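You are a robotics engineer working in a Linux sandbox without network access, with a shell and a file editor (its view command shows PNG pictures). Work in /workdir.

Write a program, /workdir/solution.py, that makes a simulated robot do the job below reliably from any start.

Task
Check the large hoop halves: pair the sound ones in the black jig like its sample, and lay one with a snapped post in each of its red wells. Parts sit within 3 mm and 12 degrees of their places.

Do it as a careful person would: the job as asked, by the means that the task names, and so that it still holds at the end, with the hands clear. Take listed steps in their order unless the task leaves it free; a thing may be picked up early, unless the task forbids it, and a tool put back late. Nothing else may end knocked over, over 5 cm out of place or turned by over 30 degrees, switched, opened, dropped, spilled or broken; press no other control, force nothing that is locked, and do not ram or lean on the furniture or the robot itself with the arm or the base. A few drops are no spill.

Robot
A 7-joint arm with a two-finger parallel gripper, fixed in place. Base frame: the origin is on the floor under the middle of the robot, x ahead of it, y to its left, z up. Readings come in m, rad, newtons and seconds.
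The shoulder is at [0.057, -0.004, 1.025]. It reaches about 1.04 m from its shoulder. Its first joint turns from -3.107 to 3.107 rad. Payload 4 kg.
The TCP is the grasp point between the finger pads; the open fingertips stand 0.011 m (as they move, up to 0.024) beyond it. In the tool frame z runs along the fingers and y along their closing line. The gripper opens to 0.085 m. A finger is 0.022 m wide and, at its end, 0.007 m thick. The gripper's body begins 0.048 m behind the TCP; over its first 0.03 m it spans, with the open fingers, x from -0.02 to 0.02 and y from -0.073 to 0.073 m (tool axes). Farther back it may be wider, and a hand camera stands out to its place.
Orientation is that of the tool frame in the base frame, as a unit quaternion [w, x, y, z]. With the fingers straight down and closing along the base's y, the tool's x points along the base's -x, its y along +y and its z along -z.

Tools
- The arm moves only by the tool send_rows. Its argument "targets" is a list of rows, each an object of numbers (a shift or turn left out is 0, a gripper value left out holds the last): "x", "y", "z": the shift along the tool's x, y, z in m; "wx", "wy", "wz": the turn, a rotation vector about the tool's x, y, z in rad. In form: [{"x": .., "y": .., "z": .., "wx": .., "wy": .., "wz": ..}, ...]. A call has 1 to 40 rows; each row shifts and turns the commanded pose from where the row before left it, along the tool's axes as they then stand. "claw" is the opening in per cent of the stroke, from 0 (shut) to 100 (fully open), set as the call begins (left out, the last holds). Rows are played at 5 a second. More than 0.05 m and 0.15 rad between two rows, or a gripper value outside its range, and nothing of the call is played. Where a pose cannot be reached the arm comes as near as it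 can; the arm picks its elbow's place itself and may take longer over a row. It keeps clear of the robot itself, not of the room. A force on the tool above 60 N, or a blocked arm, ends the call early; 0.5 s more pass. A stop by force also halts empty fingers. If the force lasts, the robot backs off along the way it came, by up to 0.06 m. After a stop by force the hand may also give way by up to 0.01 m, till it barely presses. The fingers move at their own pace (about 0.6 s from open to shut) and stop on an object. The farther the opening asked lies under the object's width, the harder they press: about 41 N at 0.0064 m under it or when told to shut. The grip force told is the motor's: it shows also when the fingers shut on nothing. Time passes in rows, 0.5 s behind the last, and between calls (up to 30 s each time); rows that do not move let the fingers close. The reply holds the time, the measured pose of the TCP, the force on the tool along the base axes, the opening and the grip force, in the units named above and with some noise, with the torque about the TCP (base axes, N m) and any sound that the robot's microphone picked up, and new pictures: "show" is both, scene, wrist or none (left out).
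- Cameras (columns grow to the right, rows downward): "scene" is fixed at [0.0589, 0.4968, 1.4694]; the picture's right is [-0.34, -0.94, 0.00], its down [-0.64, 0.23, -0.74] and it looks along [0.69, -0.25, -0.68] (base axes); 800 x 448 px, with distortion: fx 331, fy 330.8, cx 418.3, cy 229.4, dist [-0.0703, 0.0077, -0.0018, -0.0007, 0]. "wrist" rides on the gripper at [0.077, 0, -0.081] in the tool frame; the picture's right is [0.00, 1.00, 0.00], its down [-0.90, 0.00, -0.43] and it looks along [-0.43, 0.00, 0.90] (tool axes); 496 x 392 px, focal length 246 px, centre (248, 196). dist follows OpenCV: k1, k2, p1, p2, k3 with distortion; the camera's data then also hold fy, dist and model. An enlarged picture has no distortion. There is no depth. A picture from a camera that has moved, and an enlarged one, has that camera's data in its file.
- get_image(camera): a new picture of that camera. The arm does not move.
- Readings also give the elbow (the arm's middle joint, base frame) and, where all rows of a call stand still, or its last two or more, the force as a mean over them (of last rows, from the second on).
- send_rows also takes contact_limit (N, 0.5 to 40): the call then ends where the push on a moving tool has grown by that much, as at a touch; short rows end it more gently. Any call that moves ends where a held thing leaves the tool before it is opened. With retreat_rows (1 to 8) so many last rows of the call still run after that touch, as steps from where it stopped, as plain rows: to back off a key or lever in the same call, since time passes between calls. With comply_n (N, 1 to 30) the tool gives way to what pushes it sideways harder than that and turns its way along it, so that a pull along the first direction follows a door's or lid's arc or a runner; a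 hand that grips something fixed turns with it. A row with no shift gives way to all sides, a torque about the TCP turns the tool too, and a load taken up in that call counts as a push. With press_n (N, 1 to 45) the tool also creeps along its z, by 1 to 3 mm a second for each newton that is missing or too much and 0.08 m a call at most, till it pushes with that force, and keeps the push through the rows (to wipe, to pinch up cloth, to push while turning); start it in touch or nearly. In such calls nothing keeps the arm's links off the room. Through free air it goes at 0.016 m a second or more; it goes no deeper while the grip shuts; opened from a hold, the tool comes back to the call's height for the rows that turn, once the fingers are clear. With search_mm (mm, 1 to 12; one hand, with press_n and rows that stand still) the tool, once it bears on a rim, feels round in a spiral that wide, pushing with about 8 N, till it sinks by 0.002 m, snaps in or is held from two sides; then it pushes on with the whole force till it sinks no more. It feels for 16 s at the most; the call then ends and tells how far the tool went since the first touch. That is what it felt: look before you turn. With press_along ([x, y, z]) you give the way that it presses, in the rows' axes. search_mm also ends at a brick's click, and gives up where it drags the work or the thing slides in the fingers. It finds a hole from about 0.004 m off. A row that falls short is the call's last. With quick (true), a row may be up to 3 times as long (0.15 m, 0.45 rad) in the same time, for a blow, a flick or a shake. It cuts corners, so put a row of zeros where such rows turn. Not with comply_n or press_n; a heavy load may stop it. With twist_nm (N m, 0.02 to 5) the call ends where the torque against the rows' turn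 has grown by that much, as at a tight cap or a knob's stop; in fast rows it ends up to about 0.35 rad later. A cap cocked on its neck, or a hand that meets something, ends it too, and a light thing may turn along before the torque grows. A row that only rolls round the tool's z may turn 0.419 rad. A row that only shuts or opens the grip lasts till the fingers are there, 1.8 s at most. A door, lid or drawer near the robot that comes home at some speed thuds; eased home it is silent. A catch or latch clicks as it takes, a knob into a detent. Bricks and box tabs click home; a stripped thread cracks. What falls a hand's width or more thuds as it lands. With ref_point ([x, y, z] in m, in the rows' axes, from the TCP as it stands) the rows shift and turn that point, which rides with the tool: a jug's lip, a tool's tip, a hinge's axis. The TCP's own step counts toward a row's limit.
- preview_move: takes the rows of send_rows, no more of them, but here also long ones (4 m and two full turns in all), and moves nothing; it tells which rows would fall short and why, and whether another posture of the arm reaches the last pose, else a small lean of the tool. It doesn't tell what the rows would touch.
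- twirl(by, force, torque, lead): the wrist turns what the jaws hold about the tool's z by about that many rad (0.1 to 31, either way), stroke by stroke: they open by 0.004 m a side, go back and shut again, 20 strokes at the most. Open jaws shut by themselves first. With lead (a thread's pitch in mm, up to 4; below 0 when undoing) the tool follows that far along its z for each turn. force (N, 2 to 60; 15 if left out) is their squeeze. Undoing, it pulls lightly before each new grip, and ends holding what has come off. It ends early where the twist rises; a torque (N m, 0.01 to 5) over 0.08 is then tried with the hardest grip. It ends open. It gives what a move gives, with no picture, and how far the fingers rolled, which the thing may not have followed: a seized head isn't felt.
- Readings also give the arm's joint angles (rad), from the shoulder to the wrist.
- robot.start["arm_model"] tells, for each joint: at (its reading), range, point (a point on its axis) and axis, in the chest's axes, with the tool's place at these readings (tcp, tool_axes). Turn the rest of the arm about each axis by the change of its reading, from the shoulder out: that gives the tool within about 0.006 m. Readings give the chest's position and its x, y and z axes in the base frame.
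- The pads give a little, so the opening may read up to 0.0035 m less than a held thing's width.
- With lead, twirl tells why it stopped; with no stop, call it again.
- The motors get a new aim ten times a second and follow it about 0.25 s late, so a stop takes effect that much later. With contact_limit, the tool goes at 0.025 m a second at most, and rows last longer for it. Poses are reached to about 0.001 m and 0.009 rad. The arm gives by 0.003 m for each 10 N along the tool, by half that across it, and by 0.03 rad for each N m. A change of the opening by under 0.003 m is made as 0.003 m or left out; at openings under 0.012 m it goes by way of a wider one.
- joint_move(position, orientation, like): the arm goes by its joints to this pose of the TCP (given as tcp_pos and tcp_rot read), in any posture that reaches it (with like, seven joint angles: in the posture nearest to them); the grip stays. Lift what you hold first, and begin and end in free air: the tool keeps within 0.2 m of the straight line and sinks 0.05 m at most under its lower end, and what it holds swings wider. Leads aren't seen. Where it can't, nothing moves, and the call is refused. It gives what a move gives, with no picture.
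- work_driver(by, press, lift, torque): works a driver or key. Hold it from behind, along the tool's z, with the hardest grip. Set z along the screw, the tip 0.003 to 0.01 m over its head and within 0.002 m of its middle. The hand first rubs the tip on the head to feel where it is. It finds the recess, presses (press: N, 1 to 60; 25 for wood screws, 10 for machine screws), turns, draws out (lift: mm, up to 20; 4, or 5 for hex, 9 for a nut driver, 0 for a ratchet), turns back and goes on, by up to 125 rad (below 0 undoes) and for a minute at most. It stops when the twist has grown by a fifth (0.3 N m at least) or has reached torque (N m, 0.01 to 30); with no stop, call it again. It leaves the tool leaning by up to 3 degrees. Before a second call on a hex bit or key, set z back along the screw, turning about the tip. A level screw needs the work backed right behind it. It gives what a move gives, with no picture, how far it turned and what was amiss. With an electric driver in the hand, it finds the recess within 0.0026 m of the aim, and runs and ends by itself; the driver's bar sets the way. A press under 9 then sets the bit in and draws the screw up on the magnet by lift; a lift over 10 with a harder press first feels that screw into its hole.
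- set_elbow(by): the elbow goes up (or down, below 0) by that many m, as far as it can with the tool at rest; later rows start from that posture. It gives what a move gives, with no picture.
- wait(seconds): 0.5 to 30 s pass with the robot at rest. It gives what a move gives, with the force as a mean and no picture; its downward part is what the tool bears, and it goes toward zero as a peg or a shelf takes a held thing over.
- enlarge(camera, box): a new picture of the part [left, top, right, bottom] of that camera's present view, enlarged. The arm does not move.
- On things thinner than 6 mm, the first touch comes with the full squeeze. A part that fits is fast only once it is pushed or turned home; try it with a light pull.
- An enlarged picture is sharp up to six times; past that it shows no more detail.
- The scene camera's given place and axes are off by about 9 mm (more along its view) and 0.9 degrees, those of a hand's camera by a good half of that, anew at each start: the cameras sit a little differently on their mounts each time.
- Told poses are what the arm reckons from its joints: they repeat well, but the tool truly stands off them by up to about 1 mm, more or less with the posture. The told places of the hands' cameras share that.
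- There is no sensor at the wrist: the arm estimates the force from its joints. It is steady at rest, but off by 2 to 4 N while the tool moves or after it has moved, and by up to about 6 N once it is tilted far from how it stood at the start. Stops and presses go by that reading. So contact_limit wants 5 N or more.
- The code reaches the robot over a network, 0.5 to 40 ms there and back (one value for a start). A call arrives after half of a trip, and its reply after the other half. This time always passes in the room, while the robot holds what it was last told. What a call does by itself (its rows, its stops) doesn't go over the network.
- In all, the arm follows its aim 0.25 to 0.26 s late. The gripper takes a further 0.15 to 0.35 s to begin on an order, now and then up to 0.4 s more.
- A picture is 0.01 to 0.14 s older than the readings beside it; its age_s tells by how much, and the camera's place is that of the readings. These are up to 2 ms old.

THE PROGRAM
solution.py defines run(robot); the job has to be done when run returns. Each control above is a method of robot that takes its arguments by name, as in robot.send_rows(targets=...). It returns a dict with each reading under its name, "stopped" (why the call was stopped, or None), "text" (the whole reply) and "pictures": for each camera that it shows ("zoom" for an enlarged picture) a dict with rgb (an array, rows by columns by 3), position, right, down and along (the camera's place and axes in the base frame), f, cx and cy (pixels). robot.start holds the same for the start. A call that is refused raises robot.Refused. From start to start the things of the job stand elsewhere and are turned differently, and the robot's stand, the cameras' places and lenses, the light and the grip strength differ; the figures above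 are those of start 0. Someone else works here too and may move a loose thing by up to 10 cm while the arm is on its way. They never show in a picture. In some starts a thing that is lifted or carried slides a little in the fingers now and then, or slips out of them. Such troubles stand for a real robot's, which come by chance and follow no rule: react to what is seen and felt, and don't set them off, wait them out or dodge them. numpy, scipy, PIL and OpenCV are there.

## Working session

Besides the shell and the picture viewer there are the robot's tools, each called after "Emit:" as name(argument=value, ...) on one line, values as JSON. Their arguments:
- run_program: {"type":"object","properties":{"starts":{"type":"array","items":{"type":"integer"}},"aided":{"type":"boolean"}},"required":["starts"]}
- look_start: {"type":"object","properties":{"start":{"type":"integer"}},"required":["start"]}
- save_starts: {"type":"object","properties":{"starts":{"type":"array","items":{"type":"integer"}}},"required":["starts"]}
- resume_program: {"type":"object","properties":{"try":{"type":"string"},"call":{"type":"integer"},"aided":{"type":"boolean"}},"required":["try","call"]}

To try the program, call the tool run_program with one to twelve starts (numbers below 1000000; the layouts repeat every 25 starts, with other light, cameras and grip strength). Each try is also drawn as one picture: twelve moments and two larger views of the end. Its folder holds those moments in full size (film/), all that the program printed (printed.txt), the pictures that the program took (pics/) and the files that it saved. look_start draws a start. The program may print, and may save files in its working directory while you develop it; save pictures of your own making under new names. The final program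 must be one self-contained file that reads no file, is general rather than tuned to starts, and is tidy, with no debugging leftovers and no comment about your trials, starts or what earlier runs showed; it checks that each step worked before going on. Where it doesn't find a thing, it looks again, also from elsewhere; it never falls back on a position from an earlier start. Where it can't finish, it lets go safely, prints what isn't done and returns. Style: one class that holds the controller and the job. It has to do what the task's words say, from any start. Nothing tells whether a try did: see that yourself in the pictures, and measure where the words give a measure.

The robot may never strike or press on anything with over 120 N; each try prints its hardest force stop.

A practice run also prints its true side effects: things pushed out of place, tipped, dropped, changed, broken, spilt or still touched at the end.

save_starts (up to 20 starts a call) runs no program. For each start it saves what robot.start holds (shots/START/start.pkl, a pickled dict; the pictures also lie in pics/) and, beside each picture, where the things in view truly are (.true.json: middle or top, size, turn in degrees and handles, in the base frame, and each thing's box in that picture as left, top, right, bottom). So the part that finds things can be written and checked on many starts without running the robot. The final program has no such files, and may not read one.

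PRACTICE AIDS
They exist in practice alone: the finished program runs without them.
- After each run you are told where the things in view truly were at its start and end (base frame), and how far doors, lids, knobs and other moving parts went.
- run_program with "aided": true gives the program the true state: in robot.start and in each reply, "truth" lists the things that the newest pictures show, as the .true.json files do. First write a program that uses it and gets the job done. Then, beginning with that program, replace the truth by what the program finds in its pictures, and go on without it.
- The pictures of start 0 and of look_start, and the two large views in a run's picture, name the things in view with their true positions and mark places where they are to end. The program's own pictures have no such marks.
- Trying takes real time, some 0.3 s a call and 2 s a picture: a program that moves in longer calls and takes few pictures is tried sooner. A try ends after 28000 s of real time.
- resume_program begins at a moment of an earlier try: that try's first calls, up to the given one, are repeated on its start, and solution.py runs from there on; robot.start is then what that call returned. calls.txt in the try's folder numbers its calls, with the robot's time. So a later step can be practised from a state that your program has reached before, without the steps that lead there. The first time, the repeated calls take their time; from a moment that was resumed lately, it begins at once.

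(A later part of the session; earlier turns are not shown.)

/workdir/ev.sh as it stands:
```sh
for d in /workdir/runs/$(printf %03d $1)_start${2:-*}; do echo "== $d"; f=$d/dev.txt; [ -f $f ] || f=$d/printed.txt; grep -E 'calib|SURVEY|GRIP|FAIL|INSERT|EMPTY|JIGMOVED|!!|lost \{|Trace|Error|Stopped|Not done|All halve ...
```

Emit:
run_program(starts=[0,2,3,4,5,6,7,8], aided=true)

```text
start 0: the program ran to its end; ended at 512 s after 349 calls; force stops 0; side effects: none; picture: runs/010_start0/film.png
truly, at the start (base frame, m): black pairing jig middle [0.675, -0.05, 0.767], turned -90.0 degrees; post half middle [0.515, -0.12, 0.764], turned -65.0 degrees; beaded catch half middle [0.611, 0.196, 0.764], turned 50.0 degrees; post half middle [0.578, 0.119, 0.764], turned -179.0 degrees; broken hoop half middle [0.538, 0.025, 0.764], turned 117.0 degrees; beaded catch half middle [0.523, -0.025, 0.764], turned -30.0 degrees; post half middle [0.566, 0.229, 0.764], turned 176.0 degrees; post half middle [0.492, 0.19, 0.764], turned -178.0 degrees; beaded catch half middle [0.735, -0.306, 0.764], turned 82.0 degrees; post half middle [0.536, -0.231, 0.764], turned -99.0 degrees; beaded catch half middle [0.626, -0.249, 0.764], turned -49.0 degrees; post half middle [0.555, -0.173, 0.764], turned 67.0 degrees; beaded catch half middle [0.566, -0.115, 0.764], turned -89.0 degrees; broken hoop half middle [0.64, -0.366, 0.764], turned 65.0 degrees; post half middle [0.494, -0.303, 0.764], turned 116.0 degrees; beaded catch half middle [0.598, -0.296, 0.764], turned 74.0 degrees
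truly, at the end (base frame, m): black pairing jig middle [0.675, -0.05, 0.767], turned -90.0 degrees; post half middle [0.646, -0.093, 0.77], turned -91.0 degrees; beaded catch half middle [0.693, -0.104, 0.77], turned -89.0 degrees; post half middle [0.646, 0.058, 0.77], turned -91.0 degrees; broken hoop half middle [0.696, -0.154, 0.771], turned -90.0 degrees; beaded catch half middle [0.692, -0.004, 0.77], turned -91.0 degrees; post half middle [0.646, -0.042, 0.77], turned -91.0 degrees; beaded catch half middle [0.645, -0.054, 0.77], turned -89.0 degrees; post half middle [0.694, 0.008, 0.77], turned -91.0 degrees; beaded catch half middle [0.645, -0.104, 0.77], turned -89.0 degrees; post half middle [0.646, 0.008, 0.77], turned -91.0 degrees; beaded catch half middle [0.645, 0.046, 0.77], turned -90.0 degrees; post half middle [0.694, -0.092, 0.77], turned -90.0 degrees; beaded catch half middle [0.693, -0.055, 0.77], turned -90.0 degrees; broken hoop half middle [0.646, -0.154, 0.771], turned -90.0 degrees; post half middle [0.693, -0.042, 0.77], turned -91.0 degrees
All halves are in place.

start 2: the program ran to its end; ended at 537 s after 384 calls; force stops 0; side effects: none; picture: runs/010_start2/film.png
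truly, at the start (base frame, m): black pairing jig middle [0.675, -0.05, 0.767], turned -90.0 degrees; post half middle [0.559, 0.058, 0.764], turned -125.0 degrees; beaded catch half middle [0.601, 0.14, 0.764], turned 96.0 degrees; post half middle [0.669, 0.175, 0.764], turned -68.0 degrees; broken hoop half middle [0.509, 0.066, 0.764], turned -180.0 degrees; beaded catch half middle [0.64, 0.294, 0.764], turned -104.0 degrees; post half middle [0.583, 0.221, 0.764], turned 1.0 degrees; beaded catch half middle [0.683, 0.121, 0.764], turned 70.0 degrees; post half middle [0.564, -0.026, 0.764], turned 60.0 degrees; beaded catch half middle [0.581, -0.213, 0.764], turned 163.0 degrees; post half middle [0.504, -0.242, 0.764], turned -113.0 degrees; beaded catch half middle [0.685, -0.369, 0.764], turned -2.0 degrees; post half middle [0.838, -0.249, 0.764], turned 41.0 degrees; beaded catch half middle [0.5, -0.076, 0.764], turned -176.0 degrees; broken hoop half middle [0.627, -0.274, 0.764], turned -39.0 degrees; post half middle [0.646, -0.419, 0.764], turned -157.0 degrees
truly, at the end (base frame, m): black pairing jig middle [0.675, -0.05, 0.767], turned -90.0 degrees; post half middle [0.694, 0.007, 0.77], turned -91.0 degrees; beaded catch half middle [0.694, -0.055, 0.77], turned -90.0 degrees; post half middle [0.646, 0.008, 0.77], turned -92.0 degrees; broken hoop half middle [0.695, -0.155, 0.771], turned -91.0 degrees; beaded catch half middle [0.645, -0.005, 0.77], turned -92.0 degrees; post half middle [0.694, -0.093, 0.77], turned -91.0 degrees; beaded catch half middle [0.645, 0.045, 0.77], turned -89.0 degrees; post half middle [0.694, -0.043, 0.77], turned -92.0 degrees; beaded catch half middle [0.693, -0.105, 0.77], turned -89.0 degrees;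 post half middle [0.646, 0.057, 0.77], turned -91.0 degrees; beaded catch half middle [0.645, -0.054, 0.77], turned -91.0 degrees; post half middle [0.646, -0.092, 0.77], turned -91.0 degrees; beaded catch half middle [0.693, -0.004, 0.77], turned -90.0 degrees; broken hoop half middle [0.646, -0.155, 0.771], turned -91.0 degrees; post half middle [0.646, -0.043, 0.77], turned -92.0 degrees
All halves are in place.

start 3: the program ran to its end; ended at 632 s after 433 calls; force stops 0; side effects: none; picture: runs/010_start3/film.png
truly, at the start (base frame, m): black pairing jig middle [0.725, -0.05, 0.767], turned -90.0 degrees; post half middle [0.616, 0.012, 0.764], turned 91.0 degrees; beaded catch half middle [0.639, 0.116, 0.764], turned 81.0 degrees; post half middle [0.676, 0.33, 0.764], turned -115.0 degrees; broken hoop half middle [0.657, 0.183, 0.764], turned 81.0 degrees; beaded catch half middle [0.569, -0.082, 0.764], turned 24.0 degrees; post half middle [0.709, 0.157, 0.764], turned 123.0 degrees; beaded catch half middle [0.69, 0.269, 0.764], turned 17.0 degrees; post half middle [0.562, 0.119, 0.764], turned 80.0 degrees; beaded catch half middle [0.705, -0.355, 0.764], turned -54.0 degrees; post half middle [0.601, -0.229, 0.764], turned -62.0 degrees; beaded catch half middle [0.893, -0.265, 0.764], turned -24.0 degrees; post half middle [0.682, -0.259, 0.764], turned 62.0 degrees; beaded catch half middle [0.569, -0.285, 0.764], turned -151.0 degrees; broken hoop half middle [0.644, -0.324, 0.764], turned -85.0 degrees; post half middle [0.588, -0.165, 0.764], turned -86.0 degrees
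truly, at the end (base frame, m): black pairing jig middle [0.725, -0.05, 0.767], turned -90.0 degrees; post half middle [0.744, -0.042, 0.77], turned -91.0 degrees; beaded catch half middle [0.743, -0.105, 0.77], turned -90.0 degrees; post half middle [0.696, -0.093, 0.77], turned -92.0 degrees; broken hoop half middle [0.745, -0.155, 0.771], turned -91.0 degrees; beaded catch half middle [0.743, -0.004, 0.77], turned -90.0 degrees; post half middle [0.696, 0.007, 0.77], turned -92.0 degrees; beaded catch half middle [0.695, 0.046, 0.77], turned -90.0 degrees; post half middle [0.696, 0.058, 0.77], turned -92.0 degrees; beaded catch half middle [0.694, -0.005, 0.77], turned -91.0 degrees; post half middle [0.744, -0.092, 0.77], turned -92.0 degrees; beaded catch half middle [0.695, -0.104, 0.77], turned -91.0 degrees; post half middle [0.696, -0.043, 0.77], turned -91.0 degrees; beaded catch half middle [0.743, -0.055, 0.77], turned -90.0 degrees; broken hoop half middle [0.696, -0.155, 0.771], turned -91.0 degrees; post half middle [0.744, 0.008, 0.77], turned -91.0 degrees
All halves are in place.

start 4: the program ran to its end; ended at 597 s after 421 calls; force stops 0; side effects: none; picture: runs/010_start4/film.png
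truly, at the start (base frame, m): black pairing jig middle [0.675, -0.05, 0.767], turned -90.0 degrees; post half middle [0.562, 0.041, 0.764], turned -14.0 degrees; beaded catch half middle [0.559, -0.109, 0.764], turned 105.0 degrees; post half middle [0.672, 0.169, 0.764], turned 51.0 degrees; broken hoop half middle [0.521, 0.004, 0.764], turned -6.0 degrees; beaded catch half middle [0.607, 0.16, 0.764], turned -87.0 degrees; post half middle [0.534, 0.333, 0.764], turned 124.0 degrees; beaded catch half middle [0.507, 0.168, 0.764], turned -113.0 degrees; post half middle [0.524, 0.245, 0.764], turned 85.0 degrees; beaded catch half middle [0.502, 0.06, 0.764], turned -30.0 degrees; post half middle [0.676, -0.303, 0.764], turned 80.0 degrees; beaded catch half middle [0.546, -0.169, 0.764], turned -149.0 degrees; post half middle [0.742, -0.242, 0.764], turned 162.0 degrees; beaded catch half middle [0.805, -0.255, 0.764], turned 131.0 degrees; broken hoop half middle [0.551, -0.375, 0.764], turned -77.0 degrees; post half middle [0.679, -0.232, 0.764], turned 158.0 degrees
truly, at the end (base frame, m): black pairing jig middle [0.675, -0.05, 0.767], turned -90.0 degrees; post half middle [0.694, 0.007, 0.77], turned -92.0 degrees; beaded catch half middle [0.693, -0.005, 0.77], turned -90.0 degrees; post half middle [0.646, 0.057, 0.77], turned -92.0 degrees; broken hoop half middle [0.695, -0.155, 0.771], turned -91.0 degrees; beaded catch half middle [0.644, -0.004, 0.77], turned -91.0 degrees; post half middle [0.694, -0.093, 0.77], turned -90.0 degrees; beaded catch half middle [0.693, -0.105, 0.77], turned -89.0 degrees; post half middle [0.694, -0.043, 0.77], turned -92.0 degrees; beaded catch half middle [0.644, -0.055, 0.77], turned -90.0 degrees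; post half middle [0.645, -0.043, 0.77], turned -92.0 degrees; beaded catch half middle [0.693, -0.055, 0.77], turned -90.0 degrees; post half middle [0.646, -0.092, 0.77], turned -91.0 degrees; beaded catch half middle [0.645, -0.105, 0.77], turned -89.0 degrees; broken hoop half middle [0.645, -0.156, 0.771], turned -92.0 degrees; post half middle [0.645, 0.008, 0.77], turned -92.0 degrees
All halves are in place.

start 5: the program ran to its end; ended at 607 s after 424 calls; force stops 0; side effects: none; picture: runs/010_start5/film.png
truly, at the start (base frame, m): black pairing jig middle [0.625, 0.3, 0.767], turned -90.0 degrees; post half middle [0.55, 0.133, 0.764], turned -127.0 degrees; beaded catch half middle [0.623, 0.533, 0.764], turned -38.0 degrees; post half middle [0.449, 0.544, 0.764], turned 168.0 degrees; broken hoop half middle [0.511, 0.64, 0.764], turned 56.0 degrees; beaded catch half middle [0.548, 0.478, 0.764], turned -51.0 degrees; post half middle [0.446, 0.409, 0.764], turned -50.0 degrees; beaded catch half middle [0.499, 0.432, 0.764], turned -19.0 degrees; post half middle [0.662, 0.67, 0.764], turned 133.0 degrees; beaded catch half middle [0.544, 0.005, 0.764], turned 14.0 degrees; post half middle [0.65, 0.054, 0.764], turned 111.0 degrees; beaded catch half middle [0.635, -0.011, 0.764], turned 35.0 degrees; post half middle [0.483, -0.056, 0.764], turned 110.0 degrees; beaded catch half middle [0.471, 0.094, 0.764], turned 152.0 degrees; broken hoop half middle [0.495, 0.167, 0.764], turned -3.0 degrees; post half middle [0.714, 0.024, 0.764], turned 132.0 degrees
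truly, at the end (base frame, m): black pairing jig middle [0.625, 0.3, 0.767], turned -90.0 degrees; post half middle [0.644, 0.307, 0.77], turned -92.0 degrees; beaded catch half middle [0.595, 0.295, 0.77], turned -90.0 degrees; post half middle [0.596, 0.308, 0.77], turned -91.0 degrees; broken hoop half middle [0.596, 0.194, 0.771], turned -91.0 degrees; beaded catch half middle [0.595, 0.345, 0.77], turned -91.0 degrees; post half middle [0.596, 0.358, 0.77], turned -92.0 degrees; beaded catch half middle [0.595, 0.246, 0.77], turned -88.0 degrees; post half middle [0.595, 0.258, 0.77], turned -90.0 degrees; beaded catch half middle [0.643, 0.346, 0.77], turned -89.0 degrees; post half middle [0.643, 0.257, 0.77], turned -91.0 degrees; beaded catch half middle [0.642, 0.296, 0.77], turned -89.0 degrees; post half middle [0.644, 0.357, 0.77], turned -91.0 degrees; beaded catch half middle [0.642, 0.245, 0.77], turned -90.0 degrees; broken hoop half middle [0.644, 0.195, 0.771], turned -91.0 degrees; post half middle [0.596, 0.408, 0.77], turned -91.0 degrees
All halves are in place.

start 6: the program ran to its end; ended at 601 s after 407 calls; force stops 0; side effects: none; picture: runs/010_start6/film.png
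truly, at the start (base frame, m): black pairing jig middle [0.725, 0.0, 0.767], turned -90.0 degrees; post half middle [0.617, 0.325, 0.764], turned 113.0 degrees; beaded catch half middle [0.573, 0.069, 0.764], turned 94.0 degrees; post half middle [0.751, 0.382, 0.764], turned 52.0 degrees; broken hoop half middle [0.69, 0.245, 0.764], turned 31.0 degrees; beaded catch half middle [0.569, -0.052, 0.764], turned 143.0 degrees; post half middle [0.572, 0.119, 0.764], turned -133.0 degrees; beaded catch half middle [0.738, 0.212, 0.764], turned 0.0 degrees; post half middle [0.656, 0.171, 0.764], turned -171.0 degrees; beaded catch half middle [0.562, -0.266, 0.764], turned 15.0 degrees; post half middle [0.568, 0.002, 0.764], turned -26.0 degrees; beaded catch half middle [0.641, -0.196, 0.764], turned -105.0 degrees; post half middle [0.59, -0.207, 0.764], turned 55.0 degrees; beaded catch half middle [0.68, -0.235, 0.764], turned -92.0 degrees; broken hoop half middle [0.62, 0.007, 0.764], turned 75.0 degrees; post half middle [0.633, -0.286, 0.764], turned -24.0 degrees
truly, at the end (base frame, m): black pairing jig middle [0.725, 0.0, 0.767], turned -90.0 degrees; post half middle [0.696, 0.007, 0.77], turned -91.0 degrees; beaded catch half middle [0.743, -0.055, 0.77], turned -90.0 degrees; post half middle [0.696, -0.043, 0.77], turned -92.0 degrees; broken hoop half middle [0.696, -0.106, 0.771], turned -92.0 degrees; beaded catch half middle [0.743, -0.004, 0.77], turned -90.0 degrees; post half middle [0.744, 0.008, 0.77], turned -91.0 degrees; beaded catch half middle [0.695, -0.055, 0.77], turned -90.0 degrees; post half middle [0.695, 0.108, 0.77], turned -91.0 degrees; beaded catch half middle [0.743, 0.046, 0.77], turned -91.0 degrees; post half middle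 [0.744, 0.058, 0.77], turned -93.0 degrees; beaded catch half middle [0.694, 0.096, 0.77], turned -90.0 degrees; post half middle [0.744, -0.042, 0.77], turned -91.0 degrees; beaded catch half middle [0.696, -0.004, 0.77], turned -89.0 degrees; broken hoop half middle [0.746, -0.106, 0.771], turned -91.0 degrees; post half middle [0.696, 0.057, 0.77], turned -93.0 degrees
All halves are in place.

start 7: the program ran to its end; ended at 615 s after 426 calls; force stops 0; side effects: none; picture: runs/010_start7/film.png
truly, at the start (base frame, m): black pairing jig middle [0.371, 0.513, 0.767], turned -45.0 degrees; post half middle [0.621, 0.486, 0.764], turned -85.0 degrees; beaded catch half middle [0.133, 0.645, 0.764], turned -139.0 degrees; post half middle [0.103, 0.528, 0.764], turned -47.0 degrees; broken hoop half middle [0.247, 0.472, 0.764], turned 118.0 degrees; beaded catch half middle [0.227, 0.407, 0.764], turned -21.0 degrees; post half middle [0.057, 0.686, 0.764], turned 20.0 degrees; beaded catch half middle [0.195, 0.614, 0.764], turned -138.0 degrees; post half middle [0.191, 0.689, 0.764], turned -102.0 degrees; beaded catch half middle [0.484, 0.242, 0.764], turned -67.0 degrees; post half middle [0.168, 0.574, 0.764], turned 75.0 degrees; beaded catch half middle [0.554, 0.313, 0.764], turned -33.0 degrees; post half middle [0.323, 0.329, 0.764], turned -88.0 degrees; beaded catch half middle [0.534, 0.379, 0.764], turned -24.0 degrees; broken hoop half middle [0.469, 0.319, 0.764], turned 93.0 degrees; post half middle [0.596, 0.391, 0.764], turned 28.0 degrees
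truly, at the end (base frame, m): black pairing jig middle [0.371, 0.513, 0.767], turned -45.0 degrees; post half middle [0.381, 0.462, 0.77], turned -46.0 degrees; beaded catch half middle [0.389, 0.452, 0.77], turned -45.0 degrees; post half middle [0.344, 0.567, 0.77], turned -46.0 degrees; broken hoop half middle [0.46, 0.451, 0.771], turned -46.0 degrees; beaded catch half middle [0.283, 0.559, 0.77], turned -45.0 degrees; post half middle [0.31, 0.533, 0.77], turned -46.0 degrees; beaded catch half middle [0.354, 0.487, 0.77], turned -50.0 degrees; post half middle [0.346, 0.497, 0.77], turned -47.0 degrees; beaded catch half middle [0.388, 0.522, 0.77], turned -45.0 degrees; post half middle [0.38, 0.531, 0.77], turned -47.0 degrees; beaded catch half middle [0.423, 0.487, 0.77], turned -45.0 degrees; post half middle [0.415, 0.496, 0.77], turned -46.0 degrees; beaded catch half middle [0.318, 0.524, 0.77], turned -44.0 degrees; broken hoop half middle [0.425, 0.418, 0.771], turned -46.0 degrees; post half middle [0.275, 0.568, 0.77], turned -47.0 degrees
All halves are in place.

start 8: the program ran to its end; ended at 588 s after 417 calls; force stops 0; side effects: none; picture: runs/010_start8/film.png
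truly, at the start (base frame, m): black pairing jig middle [0.725, 0.05, 0.767], turned -90.0 degrees; post half middle [0.547, -0.097, 0.764], turned -93.0 degrees; beaded catch half middle [0.623, 0.142, 0.764], turned 79.0 degrees; post half middle [0.558, 0.166, 0.764], turned -129.0 degrees; broken hoop half middle [0.641, 0.276, 0.764], turned -52.0 degrees; post half middle [0.564, 0.351, 0.764], turned -82.0 degrees; beaded catch half middle [0.628, 0.362, 0.764], turned 5.0 degrees; post half middle [0.734, 0.276, 0.764], turned 40.0 degrees; beaded catch half middle [0.603, -0.008, 0.764], turned 176.0 degrees; post half middle [0.568, 0.048, 0.764], turned -50.0 degrees; beaded catch half middle [0.887, -0.16, 0.764], turned -141.0 degrees; post half middle [0.709, -0.127, 0.764], turned 39.0 degrees; beaded catch half middle [0.636, -0.147, 0.764], turned 119.0 degrees; broken hoop half middle [0.809, -0.327, 0.764], turned -126.0 degrees; post half middle [0.719, -0.229, 0.764], turned -7.0 degrees; beaded catch half middle [0.803, -0.272, 0.764], turned 145.0 degrees
truly, at the end (base frame, m): black pairing jig middle [0.725, 0.05, 0.767], turned -90.0 degrees; post half middle [0.695, 0.157, 0.77], turned -91.0 degrees; beaded catch half middle [0.743, 0.046, 0.77], turned -89.0 degrees; post half middle [0.744, 0.107, 0.77], turned -92.0 degrees; broken hoop half middle [0.744, -0.055, 0.771], turned -91.0 degrees; beaded catch half middle [0.694, 0.095, 0.77], turned -90.0 degrees; post half middle [0.744, 0.007, 0.77], turned -91.0 degrees; beaded catch half middle [0.695, 0.145, 0.77], turned -90.0 degrees; post half middle [0.696, 0.008, 0.77], turned -92.0 degrees; beaded catch half middle [0.743, 0.095, 0.77], turned -90.0 degrees; post half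 middle [0.743, 0.058, 0.77], turned -92.0 degrees; beaded catch half middle [0.695, -0.005, 0.77], turned -90.0 degrees; post half middle [0.695, 0.108, 0.77], turned -91.0 degrees; beaded catch half middle [0.743, -0.005, 0.77], turned -90.0 degrees; broken hoop half middle [0.696, -0.055, 0.771], turned -91.0 degrees; post half middle [0.696, 0.057, 0.77], turned -92.0 degrees
All halves are in place.
```

```bash
cd /workdir; cp solution.py /workdir/keep_v1.py; W=220 sh ev.sh 10
```

```text
== /workdir/runs/010_start0
[8 29] calib True [ 0.0031 -0.0004 -0.0007  0.0078 -0.0002  0.0039] [ 0.6756 -0.0495  0.7599] -90.04
[32 48] SURVEY {'post': 7, 'broken': 2, 'catch': 7}  [0.89, 0.89, 0.9, 0.91]
[65 97]  GRIP (1.55, array([2.24, 0.55, 0.  ]), 0.038) r 0.477
[278 412]  GRIP (2.55, array([-0.49,  0.55, -0.  ]), 0.019) r 0.743
[305 453]  JIGMOVED [ 0.81 -0.18  0.  ] 0.04 8
[323 481]  JIGMOVED [-0.78  0.41  0.  ] 0.07 8
All halves are in place.
== /workdir/runs/010_start2
[8 29] calib True [ 0.001   0.0024 -0.0042  0.0003 -0.0022 -0.0067] [ 0.6752 -0.0495  0.7601] -89.94
[30 46] SURVEY {'post': 7, 'broken': 2, 'catch': 7}  [0.89, 0.89, 0.9, 0.9]
[65 95]  GRIP (1.5, array([-0.23, -0.  ,  0.  ]), 0.019) r 0.508
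[215 309]  GRIP (1.55, array([ 0.64,  0.55, -0.  ]), 0.038) r 0.719
[249 358]  GRIP (1.55, array([-0.27,  0.55, -0.  ]), 0.038) r 0.72
[282 402]  GRIP (2.55, array([-0.49,  0.55,  0.  ]), 0.019) r 0.821
[312 448]  GRIP (1.55, array([-0.84,  0.55, -0.  ]), 0.038) r 0.735
All halves are in place.
== /workdir/runs/010_start3
[8 29] calib True [-0.0025  0.0034  0.0099 -0.0022  0.0061  0.0053] [ 0.725  -0.0495  0.7602] -90.07
[33 48] SURVEY {'post': 7, 'broken': 2, 'catch': 7}  [0.88, 0.89, 0.89, 0.91]
[35 52]  GRIP (1.5, array([-0.01, -0.  ,  0.  ]), 0.019) r 0.521
   !! 118 send_rows ['stopped in row 5: the held thing left the tool; the commanded pose is now the measured one'] [0.6855, -0.1477, 0.8122] 0.0227 [-0.175, 1.009, 0.145, 0.981, -0.129, 1.164, -0.836]
[118 176]  RELEASE-EMPTY 0.0227 0.1 [ 0.6854 -0.1478  0.7882]
[134 195] SURVEY {'post': 5, 'broken': 2, 'catch': 5}  [0.88, 0.89, 0.9, 0.91]
[201 296]  HELDFAIL [-0.14  0.47] -6.2 0.72 0.0312 jig [725.   -49.46] -90.07 781.1 | T beaded [0.694, 0.046, 0.781] -97.0 1
[221 323] SURVEY {'post': 3, 'broken': 2, 'catch': 4}  [0.62, 0.89, 0.91, 0.91]
[259 384]  GRIP (1.55, array([-1.18,  0.55,  0.  ]), 0.038) r 0.731
[316 468]  GRIP (1.55, array([ 0.66,  0.55, -0.  ]), 0.038) r 0.767
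[361 538]  GRIP (1.8, array([-0.67,  0.8 , -0.  ]), 0.038) r 0.869
All halves are in place.
== /workdir/runs/010_start4
[12 37] calib True [-0.0015 -0.0035  0.0087  0.0016 -0.0056 -0.0028] [ 0.6745 -0.0503  0.7596] -89.94
[36 55] SURVEY {'post': 7, 'broken': 2, 'catch': 7}  [0.83, 0.89, 0.91, 0.91]
[54 80]  GRIP (2.55, array([-2.01,  0.55,  0.  ]), 0.019) r 0.439
[67 105]  GRIP (2.55, array([0.12, 0.55, 0.  ]), 0.019) r 0.482
[97 150]  GRIP (1.5, array([ 0.08, -0.  ,  0.  ]), 0.019) r 0.526
[140 204]  INSERT True 5 21 [-0.4   0.76  0.7 ] -1.1 [-1.1, -1.6, -1.5]
[248 363]  RELEASE-EMPTY 0.0252 0.0 [0.6051 0.1554 0.7629]
[250 365]  PICKFAIL 0.0372 0.0 z 23.4
[265 384] SURVEY {'post': 2, 'broken': 2, 'catch': 3}  [0.84, 0.91, 0.91, 0.96]
[314 459]  GRIP (1.55, array([-0.08,  0.55, -0.  ]), 0.038) r 0.714
[346 503]  GRIP (1.55, array([-1.1 ,  0.55,  0.  ]), 0.038) r 0.789
[411 594]  JIGMOVED [ 0.68 -0.29  0.  ] -0.06 8
[412 595]  JIGMOVED [-0.76  0.4   0.  ] -0.0 8
All halves are in place.
== /workdir/runs/010_start5
[8 31] calib True [0.0026 0.0001 0.0149 0.0024 0.0033 0.0021] [0.6245 0.2998 0.7602] -90.21
[33 50] SURVEY {'post': 7, 'broken': 3, 'catch': 6}  [0.8, 0.87, 0.89, 0.9]
[53 80]  GRIP (1.55, array([2.42, 0.55, 0.  ]), 0.038) r 0.425
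[97 148]  JIGMOVED [-0.76  0.58  0.  ] 0.22 7
[114 171]  INSERT True 3 8 [0.1  0.22 1.32] 0.7 [1.1, 2.1, 2.5]
[118 178]  JIGMOVED [ 0.86 -0.78  0.  ] -0.28 7
[120 180]  GRIP (1.5, array([ 0.86, -0.  ,  0.  ]), 0.019) r 0.564
[224 335]  RELEASE-EMPTY 0.0252 0.1 [0.5482 0.4728 0.763 ]
[226 338]  PICKFAIL 0.0374 0.0 z 22.9
[241 355] SURVEY {'post': 2, 'broken': 3, 'catch': 2}  [0.8, 0.89, 0.9, 0.96]
[243 360]  GRIP (1.55, array([1.82, 0.55, 0.  ]), 0.038) r 0.767
[294 431]  GRIP (2.55, array([0.55, 0.55, 0.  ]), 0.019) r 0.777
[322 471]  GRIP (2.8, array([ 0.67,  0.8 , -0.  ]), 0.019) r 0.903
[388 566]  GRIP (1.55, array([1.23, 0.55, 0.  ]), 0.038) r 0.792
All halves are in place.
== /workdir/runs/010_start6
[8 30] calib True [-0.0027 -0.0044  0.0141  0.0119  0.0072  0.002 ] [0.724  0.0007 0.7598] -89.58
[29 48] SURVEY {'post': 7, 'broken': 2, 'catch': 7}  [0.87, 0.9, 0.94, 0.94]
[46 72]  GRIP (1.55, array([2.27, 0.55, 0.  ]), 0.038) r 0.518
[59 94]  GRIP (1.5, array([-0.09, -0.  ,  0.  ]), 0.019) r 0.517
[90 139]  GRIP (1.5, array([-0.56, -0.  ,  0.  ]), 0.019) r 0.524
[264 401]  GRIP (1.55, array([ 1.16,  0.55, -0.  ]), 0.038) r 0.798
[306 458]  INSERT True 5 22 [-0.22  0.03  0.19] -0.9 [0.0, -0.9, 1.0]
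[312 465]  GRIP (1.55, array([-0.25,  0.55,  0.  ]), 0.038) r 0.706
[348 521]  HELDFAIL [2.24 0.06] 0.7 0.76 0.0285 jig [724.     0.68] -89.58 781.3 | T broken [0.746, -0.107, 0.782] -90.0 1
[366 549] SURVEY {'post': 0, 'broken': 2, 'catch': 0}  [0.97, 1.0]
All halves are in place.
== /workdir/runs/010_start7
[8 27] calib True [ 0.0004 -0.0012  0.0091 -0.0036 -0.0014  0.0018] [0.3719 0.5126 0.7604] -45.12
[33 46] SURVEY {'post': 7, 'broken': 2, 'catch': 7}  [0.81, 0.89, 0.9, 0.9]
[35 49]  GRIP (1.5, array([ 0.21, -0.  ,  0.  ]), 0.019) r 0.414
[48 70]  GRIP (1.5, array([ 0.92, -0.  ,  0.  ]), 0.019) r 0.526
[78 110]  GRIP (1.5, array([ 1.03, -0.  ,  0.  ]), 0.019) r 0.439
   !! 241 send_rows ['stopped in row 11: the held thing left the tool; the commanded pose is now the measured one'] [0.3455, 0.497, 0.8061] 0.022 [0.859, 0.899, -0.372, 1.326, 0.358, 0.984, 1.286]
[241 350]  RELEASE-EMPTY 0.022 0.1 [0.3457 0.4969 0.7821]
[262 371] SURVEY {'post': 2, 'broken': 2, 'catch': 2}  [0.81, 0.93, 0.99, 1.0]
[264 375]  GRIP (1, array([ 1.05, -0.  ,  0.  ]), 0.019) r 0.585
[283 409]  HELDFAIL [-1.14  0.12] -6.9 0.66 0.0285 jig [371.87 512.57] -45.12 779.8 | T post h [0.347, 0.496, 0.78] -52.0 1
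[304 436] SURVEY {'post': 2, 'broken': 2, 'catch': 2}  [0.81, 0.93, 0.94, 0.99]
[338 492]  GRIP (1.55, array([1.89, 0.55, 0.  ]), 0.038) r 0.736
All halves are in place.
== /workdir/runs/010_start8
[8 30] calib True [-0.0002  0.0025 -0.0043 -0.0042 -0.002  -0.0001] [0.7256 0.0493 0.7609] -90.01
[36 50] SURVEY {'post': 7, 'broken': 2, 'catch': 7}  [0.9, 0.9, 0.9, 0.93]
[38 53]  GRIP (1.5, array([ 0.11, -0.  ,  0.  ]), 0.019) r 0.5
[51 72]  GRIP (1.55, array([ 2.52,  0.55, -0.  ]), 0.038) r 0.517
[64 95]  GRIP (1.5, array([-0.51, -0.  ,  0.  ]), 0.019) r 0.525
[228 328]  GRIP (2.55, array([0.46, 0.55, 0.  ]), 0.019) r 0.751
[275 394]  GRIP (1.55, array([-0.86,  0.55,  0.  ]), 0.038) r 0.798
[308 441]  GRIP (1.55, array([0.93, 0.55, 0.  ]), 0.038) r 0.737
[337 484]  GRIP (1.8, array([ 0.45,  0.8 , -0.  ]), 0.038) r 0.849
[380 547]  GRIP (2.55, array([-0.29,  0.55,  0.  ]), 0.019) r 0.817
All halves are in place.
```

```bash
cd /workdir && ls && cat src/a_vision.py
```

```text
an.py
build.sh
cal0.py
dbg.py
ev.sh
explore_base.py
geo.py
geo2.py
keep_v1.py
lay.py
lg.py
mont.py
pics
runs
shots
solution.py
src
start0
t1.py
t2.py
t3.py
t4.py
t5.py
t6.py
"""Sort the large hoop halves: sound pairs into the jig's nests, broken ones into its wells.

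Lengths are in metres and angles in radians.  The jig's frame has its origin on the table
under the plate's middle, x towards the wells and y towards the labels.  A half's frame is
that of the nest it would sit in: origin under the hoop's centre, knuckle at -y, post at +y.
"""
import itertools
from collections import namedtuple

import cv2
import numpy as np
from scipy.ndimage import binary_opening, distance_transform_edt, map_coordinates
from scipy.optimize import least_squares
from scipy.spatial.transform import Rotation

MM = 0.001
UP = np.array([0.0, 0.0, 1.0])

# The jig.
PLATE = np.array([133, 61]) * MM
FLOOR, RIM, WELL_RIM = 6 * MM, 8.5 * MM, 10.5 * MM
NESTS = np.array([(x, y, 0) for y in (19, -29) for x in (-102, -52, -2, 48)]) * MM + FLOOR * UP
STOPS = NESTS + [-0.85 * MM, 13.75 * MM, RIM - FLOOR]
STOP_AREA = 61 * MM ** 2
WELLS = np.array([(104, 19.5, 0), (104, -29.5, 0)]) * MM + FLOOR * UP

# The halves.  Angles along the hoop count from the knuckle.
RING, HEIGHT, KNUCKLE = 14 * MM, 7.5 * MM, 2.58 * MM
SIDE = {"post": -1, "broken": -1, "catch": 1}
WALL_FROM = np.radians(13.4)
WALL_TO = {-1: np.radians(145.5), 1: np.radians(152.4)}
WALL_TOP = {-1: HEIGHT, 1: 6.9 * MM}
KNUCKLE_TOP = {-1: 3.45 * MM, 1: HEIGHT}
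POST_TO, POST_TOP = np.radians(202), 4.0 * MM
MIDDLE = np.array([7.5 * MM, -2 * MM, HEIGHT / 2])

# The hand.  Its frame is the tool's, moved out to the fingertips.
TIP, STROKE = 24 * MM, 85.3 * MM
FINGERS_DOWN = np.diag([1.0, -1.0, -1.0])
TOUCH = 8.0
CLEAR_HEIGHT, CARRY_HEIGHT, HOVER = 80 * MM, 28 * MM, 20 * MM
SURROUNDINGS = 70 * MM

View = namedtuple("View", "rgb pos rot f centre")
Frame = namedtuple("Frame", "pos rot")
Half = namedtuple("Half", "kind pos rot score")
Grip = namedtuple("Grip", "pos rot opening shut widths cost")

# Where the halves belong, in the order of work: each catch's knuckle lies over its post half's.
PLACES = [Half(kind, nest, np.eye(3), 0) for nest in NESTS[1:] for kind in ("post", "catch")]
PLACES += [Half("broken", well + [8 * MM, 2 * MM, 0], np.eye(3), 0) for well in WELLS]


# ---------------------------------------------------------------- geometry

def wrap(angle):
    return (angle + np.pi) % (2 * np.pi) - np.pi


def about_z(angle):
    c, s = np.cos(angle), np.sin(angle)
    return np.array([[c, -s, 0], [s, c, 0], [0, 0, 1]])


def turn(vector):
    return cv2.Rodrigues(np.asarray(vector, float))[0]


def bearing(vector):
    return np.arctan2(vector[1], vector[0])


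def yaw_of(thing):
    return bearing(thing.rot[:, 1]) - np.pi / 2


def lean_of(thing):
    return np.arccos(np.clip(thing.rot[2, 2], -1, 1))


def to_world(frame, points):
    return frame.pos + np.asarray(points) @ frame.rot.T


def to_local(frame, points):
    return (np.asarray(points) - frame.pos) @ frame.rot


def placed(frame, thing):
    """A thing given in this frame, as it stands in the room."""
    return thing._replace(pos=to_world(frame, thing.pos), rot=frame.rot @ thing.rot)


def relative(frame, thing):
    """A thing in the room, as it stands in this frame."""
    return thing._replace(pos=to_local(frame, thing.pos), rot=frame.rot.T @ thing.rot)


def raised(thing, height):
    return thing._replace(pos=thing.pos + height * UP)


def flat_distance(a, b):
    return np.linalg.norm((np.asarray(a) - b)[..., :2], axis=-1)


def radial(side, angles):
    """Unit vectors from the hoop's centre to these angles along a half."""
    return np.stack([side * np.sin(angles), -np.cos(angles), np.zeros_like(angles)], -1)


def wall(side, share):
    """Outward directions and half thickness of the wall at these shares of its length."""
    out = radial(side, WALL_FROM + (WALL_TO[side] - WALL_FROM) * share)
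    return out, (1.53 + 0.66 * np.sin(np.pi * share))[:, None] * MM


def knuckle_rim(side, angles):
    out = np.stack([side * np.cos(angles), np.sin(angles), np.zeros_like(angles)], -1)
    return out * KNUCKLE + [0, -RING, KNUCKLE_TOP[side]], out


def outline(side):
    """Points on the edges of a half's upper faces, and their outward normals."""
    out, thick = wall(side, np.linspace(0.03, 0.97, 22))
    points, normals = [out * (RING + thick), out * (RING - thick)], [out, -out]
    across = RING + np.linspace(-0.8, 0.8, 6)[:, None] * MM
    for end, facing in [(WALL_TO[side], 1)] + [(WALL_FROM, -1)] * (side < 0):
        points.append(across * radial(side, end))
        normals.append(np.tile(radial(side, end + facing * np.pi / 2), (6, 1)))
    rim, rim_out = knuckle_rim(side, np.radians(np.linspace(65, 295, 14)))
    return np.vstack([np.vstack(points) + WALL_TOP[side] * UP, rim]), np.vstack(normals + [rim_out])


def middle(half):
    return to_world(half, MIDDLE * [SIDE[half.kind], 1, 1])


# ---------------------------------------------------------------- pictures

def make_view(picture, mount):
    """A picture with its camera's place corrected by the mount's shift and turn."""
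    rot = np.array([picture["right"], picture["down"], picture["along"]]).T
    return View(np.asarray(picture["rgb"]), picture["position"] + rot @ mount[:3],
                rot @ turn(mount[3:]), picture["f"],
                np.array([picture["cx"], picture["cy"]]) - 0.5)


def project(view, points):
    local = to_local(view, points)
    return local[..., :2] / np.maximum(local[..., 2:], MM) * view.f + view.centre


def unproject(view, pixels, height):
    flat = (np.asarray(pixels, float) - view.centre) / view.f
    rays = np.concatenate([flat, np.ones_like(flat[..., :1])], -1) @ view.rot.T
    return view.pos + rays * (height - view.pos[2]) / np.minimum(rays[..., 2:], -0.01)


def sample(view, image, points):
    """Values of a one-channel image at points in the room; nan outside the picture."""
    pixels = project(view, points)
    return map_coordinates(image, [pixels[..., 1], pixels[..., 0]], order=1, cval=np.nan)


def pixel_size(view, point):
    return to_local(view, point)[2] / view.f


def whiteness(view):
    """Low on the table, the jig, the stops and the wells; high on a half's upper face."""
    return cv2.GaussianBlur(view.rgb.astype(np.float32), (0, 0), 0.6).min(2)


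def yellow_spots(view):
    """Centres and pixel areas of the yellow patches that lie wholly in the picture."""
    red, green, blue = view.rgb.astype(np.float32).transpose(2, 0, 1)
    yellow = (np.minimum(red, green) - blue > 0.22 * red + 8) & (red > 0.9 * green)
    bridge = np.ones((5, 5))
    yellow = cv2.morphologyEx(yellow.astype(np.uint8), cv2.MORPH_CLOSE, bridge)
    count, labels, boxes, _ = cv2.connectedComponentsWithStats(yellow)
    spots = []
    for label in range(1, count):
        left, top, width, height, area = boxes[label]
        if area < 4 or min(left, top, red.shape[1] - left - width, red.shape[0] - top - height) < 3:
            continue
        window = np.s_[top - 1:top + height + 1, left - 1:left + width + 1]
        patch = labels[window] == label
        level = red[window] / np.percentile(red[window][patch], 80)
        weight = np.clip((level - 0.62) / 0.16, 0, 1) * cv2.dilate(patch.astype(np.uint8), None)
        moments = cv2.moments(weight)
        spots.append([left - 1 + moments["m10"] / moments["m00"],
                      top - 1 + moments["m01"] / moments["m00"], moments["m00"]])
    spots = np.reshape(spots, (-1, 3))
    return spots[:, :2], spots[:, 2]


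def find_jig(view):
    """The jig's frame, from the grid of yellow stops with the red wells at its end."""
    pixels, _ = yellow_spots(view)
    rays = unproject(view, pixels, view.pos[2] - 1) - view.pos
    seen, model = rays[:, 0] + 1j * rays[:, 1], STOPS[:, 0] + 1j * STOPS[:, 1]
    rgb = view.rgb.astype(np.float32)
    redness = rgb[..., 0] / (rgb[..., 1] + 10)
    best, best_count = None, 4
    for a in range(len(seen)):
        for b, m in itertools.product(np.argsort(abs(seen - seen[a]))[1:5], (0, 1, 2, 4, 5, 6)):
            scale = (model[m + 1] - model[m]) / (seen[b] - seen[a])
            misses = abs((seen - seen[a]) * scale + model[m] - model[:, None])
            hit = misses.min(1) < 6 * MM
            if hit.sum() <= best_count or not 0.1 < abs(scale) < 0.9:
                continue
            scale, shift = np.polyfit(seen[misses.argmin(1)[hit]], model[hit], 1)
            origin = -shift / scale * abs(scale)
            jig = Frame(view.pos + [origin.real, origin.imag, -abs(scale) - RIM],
                        about_z(-np.angle(scale)))
            corners = WELLS[:, None] + np.array([(-1, -1, 0), (1, 1, 0), (1, -1, 0)]) * 16 * MM
            if np.sum(sample(view, redness, to_world(jig, corners)) > 1.25) >= 3:
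                best, best_count = jig, hit.sum()
    return best


def match_stops(view, jig, reach):
    """Indices and pixels of the stops that show whole, within reach of their places."""
    pixels, areas = yellow_spots(view)
    places = unproject(view, pixels, jig.pos[2] + RIM)
    depths = to_local(view, places)[:, 2]
    sizes = areas * depths ** 3 / view.f ** 2 / (view.pos[2] - jig.pos[2] - RIM) / STOP_AREA
    misses = flat_distance(places[:, None], to_world(jig, STOPS))
    good = (misses.min(1) < reach) & (abs(np.log(sizes)) < 0.15 + 30 * reach)
    return misses.argmin(1)[good], pixels[good]


def fit_mount(pictures, mount, jig):
    """The camera mount and jig frame that fit the stops in all pictures, and the misses."""
    def unpack(x):
        return x[:6], Frame(x[6:9], about_z(x[9]))

    def misses(x):
        mount, jig = unpack(x)
        parts = []
        for picture, (stops, pixels) in zip(pictures, matches):
            places = unproject(make_view(picture, mount), pixels, jig.pos[2] + RIM)
            parts.append((places - to_world(jig, STOPS[stops]))[:, :2].ravel())
        return np.concatenate(parts)

    spread = np.array([0.005, 0.005, 0.012, 0.008, 0.008, 0.008])
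    x = np.r_[mount, jig.pos, yaw_of(jig)]
    for reach in (20 * MM, 4 * MM, 1.2 * MM):
        mount, jig = unpack(x)
        matches = [match_stops(make_view(picture, mount), jig, reach) for picture in pictures]
        x = least_squares(lambda x: np.r_[misses(x) / (0.3 * MM), x[:6] / spread], x,
                          loss="soft_l1", x_scale=MM).x
    return *unpack(x), misses(x)


def track_jig(view, jig):
    """The jig's frame after a small slide, or None if its stops don't show where they were."""
    def moved(x):
        return Frame(jig.pos + [x[0], x[1], 0], about_z(x[2]) @ jig.rot)

    def misses(x):
        return np.r_[(places - to_world(moved(x), STOPS[stops]))[:, :2].ravel() / (0.25 * MM),
                     x / [MM, MM, 0.006]]

    stops, pixels = match_stops(view, jig, 5 * MM)
    if len(stops) < 2:
        return None
    places = unproject(view, pixels, jig.pos[2] + RIM)
    return moved(least_squares(misses, np.zeros(3), loss="soft_l1", x_scale=MM).x)


def ground_grid(centre, half_size, step):
    line = np.arange(-round(half_size / step), round(half_size / step) + 1) * step
    x, y = np.meshgrid(line, line)
    return centre + np.stack([x, y, np.zeros_like(x)], -1)


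def spot_arcs(view, centre, half_size):
    """The middles of the bright arcs of a half's size in a square of the table."""
    step, radius = 1.25 * MM, 16
    grid = ground_grid(centre + HEIGHT * UP, half_size + radius * step, step)
    patch = np.nan_to_num(sample(view, whiteness(view), grid)).astype(np.float32)
    out, thick = wall(1, np.linspace(0, 1, 16))
    shape = np.vstack([out * (RING + thick), (out * (RING - thick))[::-1]]) - MIDDLE
    likeness, contrast = 0, 0
    for yaw in np.radians(np.arange(0, 360, 15)):
        mask = np.zeros((2 * radius + 1, 2 * radius + 1), np.uint8)
        corners = ((shape @ about_z(yaw).T)[:, :2] / step + radius) * 16
        cv2.fillPoly(mask, [np.round(corners).astype(np.int32)], 1, shift=4)
        halo = cv2.dilate(mask, None, iterations=3) - mask
        inner, outer, power = (cv2.filter2D(image, -1, (part / part.sum()).astype(np.float32))
                               for image, part in ((patch, mask), (patch, halo), (patch ** 2, halo)))
        unrest = np.sqrt(np.maximum(power - outer ** 2, 0))
        likeness = np.maximum(likeness, (inner - outer) / (unrest + 12))
    inside = np.s_[radius:-radius, radius:-radius]
    peaks = (likeness > 1.2) & (likeness == cv2.dilate(likeness, np.ones((21, 21))))
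    return grid[inside][peaks[inside]] - HEIGHT / 2 * UP


def guess_halves(view, white, near, reach):
    """For either hand of half, the flat pose round this point that looks most like it."""
    step, radius = 0.5 * MM, 19 * MM
    top = near + HEIGHT / 2 * UP
    patch = sample(view, white, ground_grid(top, radius + reach, step))
    if np.isnan(patch).mean() > 0.8:
        return []
    patch = np.nan_to_num(patch, nan=np.nanmedian(patch)).astype(np.float32)
    slope = (top - view.pos) / (view.pos[2] - top[2])
    size = 2 * round(radius / step) + 1
    guesses = []
    for kind in ("broken", "catch"):
        side = SIDE[kind]
        out, thick = wall(side, np.linspace(0, 1, 16))
        shapes = [np.vstack([out * (RING + thick), (out * (RING - thick))[::-1]]) + HEIGHT * UP,
                  knuckle_rim(side, np.linspace(0, 2 * np.pi, 12))[0]]
        offset = middle(Half(kind, np.zeros(3), np.eye(3), 0))
        options = []
        for yaw in np.radians(np.arange(0, 360, 5)):
            rot, mask = about_z(yaw), np.zeros((size, size), np.uint8)
            for shape in shapes:
                flat = (shape - offset) @ rot.T + np.outer(shape[:, 2] - HEIGHT, slope)
                corners = np.round((flat[:, :2] + radius) / step * 16).astype(np.int32)
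                cv2.fillPoly(mask, [corners], 1, shift=4)
            halo = cv2.dilate(mask, None, iterations=3) - mask
            pattern = (mask / mask.sum() - halo / halo.sum()).astype(np.float32)
            _, score, _, at = cv2.minMaxLoc(cv2.matchTemplate(patch, pattern, cv2.TM_CCORR))
            shift = np.r_[np.array(at) * step - reach, 0]
            options.append(Half(kind, near + shift - rot @ offset, rot, score))
        guesses.append(max(options, key=lambda half: half.score))
    return guesses


def bright_edges(view, white, points, normals, span):
    """Where, along each normal, a bright face ends; and whether there is such an edge."""
    steps = np.linspace(-span, span, 31)
    lines = sample(view, white, points[:, None] + normals[:, None] * steps[:, None])
    inside = np.isfinite(lines).all(1)
    lines = np.nan_to_num(lines)
    darkest = 15 + lines[:, 15:].argmin(1)
    low = lines[np.arange(len(lines)), darkest][:, None]
    lines = np.where(np.arange(31) > darkest[:, None], low, lines) - low
    contrast = lines.max(1)
    bright = np.clip(4 * lines / (contrast[:, None] + 1e-6) - 1.5, 0, 1)
    reach = np.maximum.accumulate(bright[:, ::-1], 1).sum(1) - 15.5
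    found = inside & (contrast > max(20, 0.45 * np.percentile(contrast, 75)))
    return points + normals * (reach * span / 15)[:, None], found


def fit_half(view, white, guess, loose=False):
    """Fit a half's outline to the picture; if loose, its height and lean may change too.

    The score is the share of the outline that lies on an edge.
    """
    points, normals = outline(SIDE[guess.kind])
    pixel = pixel_size(view, guess.pos)
    noise = 0.06 * MM + 0.3 * pixel
    pivot = middle(guess)
    spread = np.r_[5 * MM, 5 * MM, 1.5 * MM if loose else 1e-6, [0.1 if loose else 1e-5] * 2,
                   0.5, 0.3 * pixel]

    def moved(x):
        rot = turn(x[3:6])
        return guess._replace(pos=pivot + x[:3] + rot @ (guess.pos - pivot), rot=rot @ guess.rot)

    def misses(x):
        half = moved(x)
        eye = to_local(half, view.pos)
        rays = to_local(half, edges) - eye
        on_face = eye + rays * ((points[:, 2] - eye[2]) / rays[:, 2])[:, None]
        return (((on_face - points) * normals).sum(1) - x[6])[found] / noise

    x = np.zeros(7)
    for span in (2.0 * MM, 1.3 * MM, 0.7 * MM, 0.5 * MM):
        half = moved(x)
        edges, found = bright_edges(view, white, to_world(half, points), normals @ half.rot.T,
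                                    span + 1.5 * pixel)
        x = spread * least_squares(lambda y: np.r_[misses(y * spread), np.repeat(y / 3, 9)],
                                   x / spread, loss="cauchy", max_nfev=15).x
    return moved(x)._replace(score=np.sum(abs(misses(x)) < 2) / len(points))


def post_shows(view, white, half):
    """The share of the post's outer stretch along which a thin bright wire is seen."""
    out = radial(-1, np.linspace(np.radians(166), POST_TO - 0.07, 12))
    radii = RING + np.linspace(-2.4, 2.4, 25) * MM
    lines = sample(view, white, to_world(half, out[:, None] * radii[:, None] + POST_TOP * UP))
    ground = np.maximum(lines[:, :9].min(1), lines[:, -9:].min(1))
    face = sample(view, white, to_world(half, wall(-1, np.linspace(0.1, 0.9, 9))[0] * RING + HEIGHT * UP))
    return np.mean(lines[:, 8:17].max(1) - ground > 0.25 * (np.median(face) - np.median(ground)))


def kind_of(view, white, half):
    if half.kind == "catch":
        return "catch"
    return "post" if post_shows(view, white, half) > 0.4 else "broken"


def read_half(view, near, reach, loose=False):
    """The half whose middle lies within reach of this point, with its kind, or None."""
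    white = whiteness(view)
    fits = [fit_half(view, white, guess, loose) for guess in guess_halves(view, white, near, reach)]
    half = max(fits, key=lambda half: half.score, default=None)
    if half is None or half.score < 0.6:
        return None
    return half._replace(kind=kind_of(view, white, half))


def clearance_maps(view, half, jig):
    """Round a half, the distances to any other thing and to bulky things beside the jig."""
    def distances(mask):
        if not mask.any():
            return np.full(mask.shape, SURROUNDINGS)
        return MM * (distance_transform_edt(~mask) - distance_transform_edt(mask))

    grid = ground_grid(middle(half) + 2 * MM * UP, SURROUNDINGS, MM)
    smooth = cv2.GaussianBlur(view.rgb.astype(np.float32) + 1, (0, 0), 1.5)
    red, green, blue = (sample(view, smooth[..., channel], grid) for channel in range(3))
    on_plate = (abs(to_local(jig, grid)[..., :2]) < PLATE + 3 * MM).all(-1)
    things = red / green > 0.82
    bulky = binary_opening(things & ~on_plate, np.ones((11, 11)))
    if on_jig(jig, middle(half)):
        white = np.minimum(red, blue)
        things = np.where(on_plate, white > 1.8 * np.nanmedian(white[on_plate]), things)
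    own = to_local(half, grid)
    itself = (flat_distance(own, 0) < RING + 4.5 * MM) & (own[..., 0] * SIDE[half.kind] > -8 * MM)
    return distances(binary_opening(things & ~itself, np.ones((2, 2)))), distances(bulky)


def on_jig(jig, point, margin=0.0):
    return bool(np.all(abs(to_local(jig, point)[:2]) < PLATE + margin))


def is_bare(view, point, radius):
    """Whether nothing but table shows within this radius of a point."""
    grid = ground_grid(point, radius, MM)
    smooth = cv2.GaussianBlur(view.rgb.astype(np.float32) + 1, (0, 0), 1.5)
    things = sample(view, smooth[..., 0] / smooth[..., 1], grid) > 0.82
    return np.sum(things & (flat_distance(grid, point) < radius)) < 8
```

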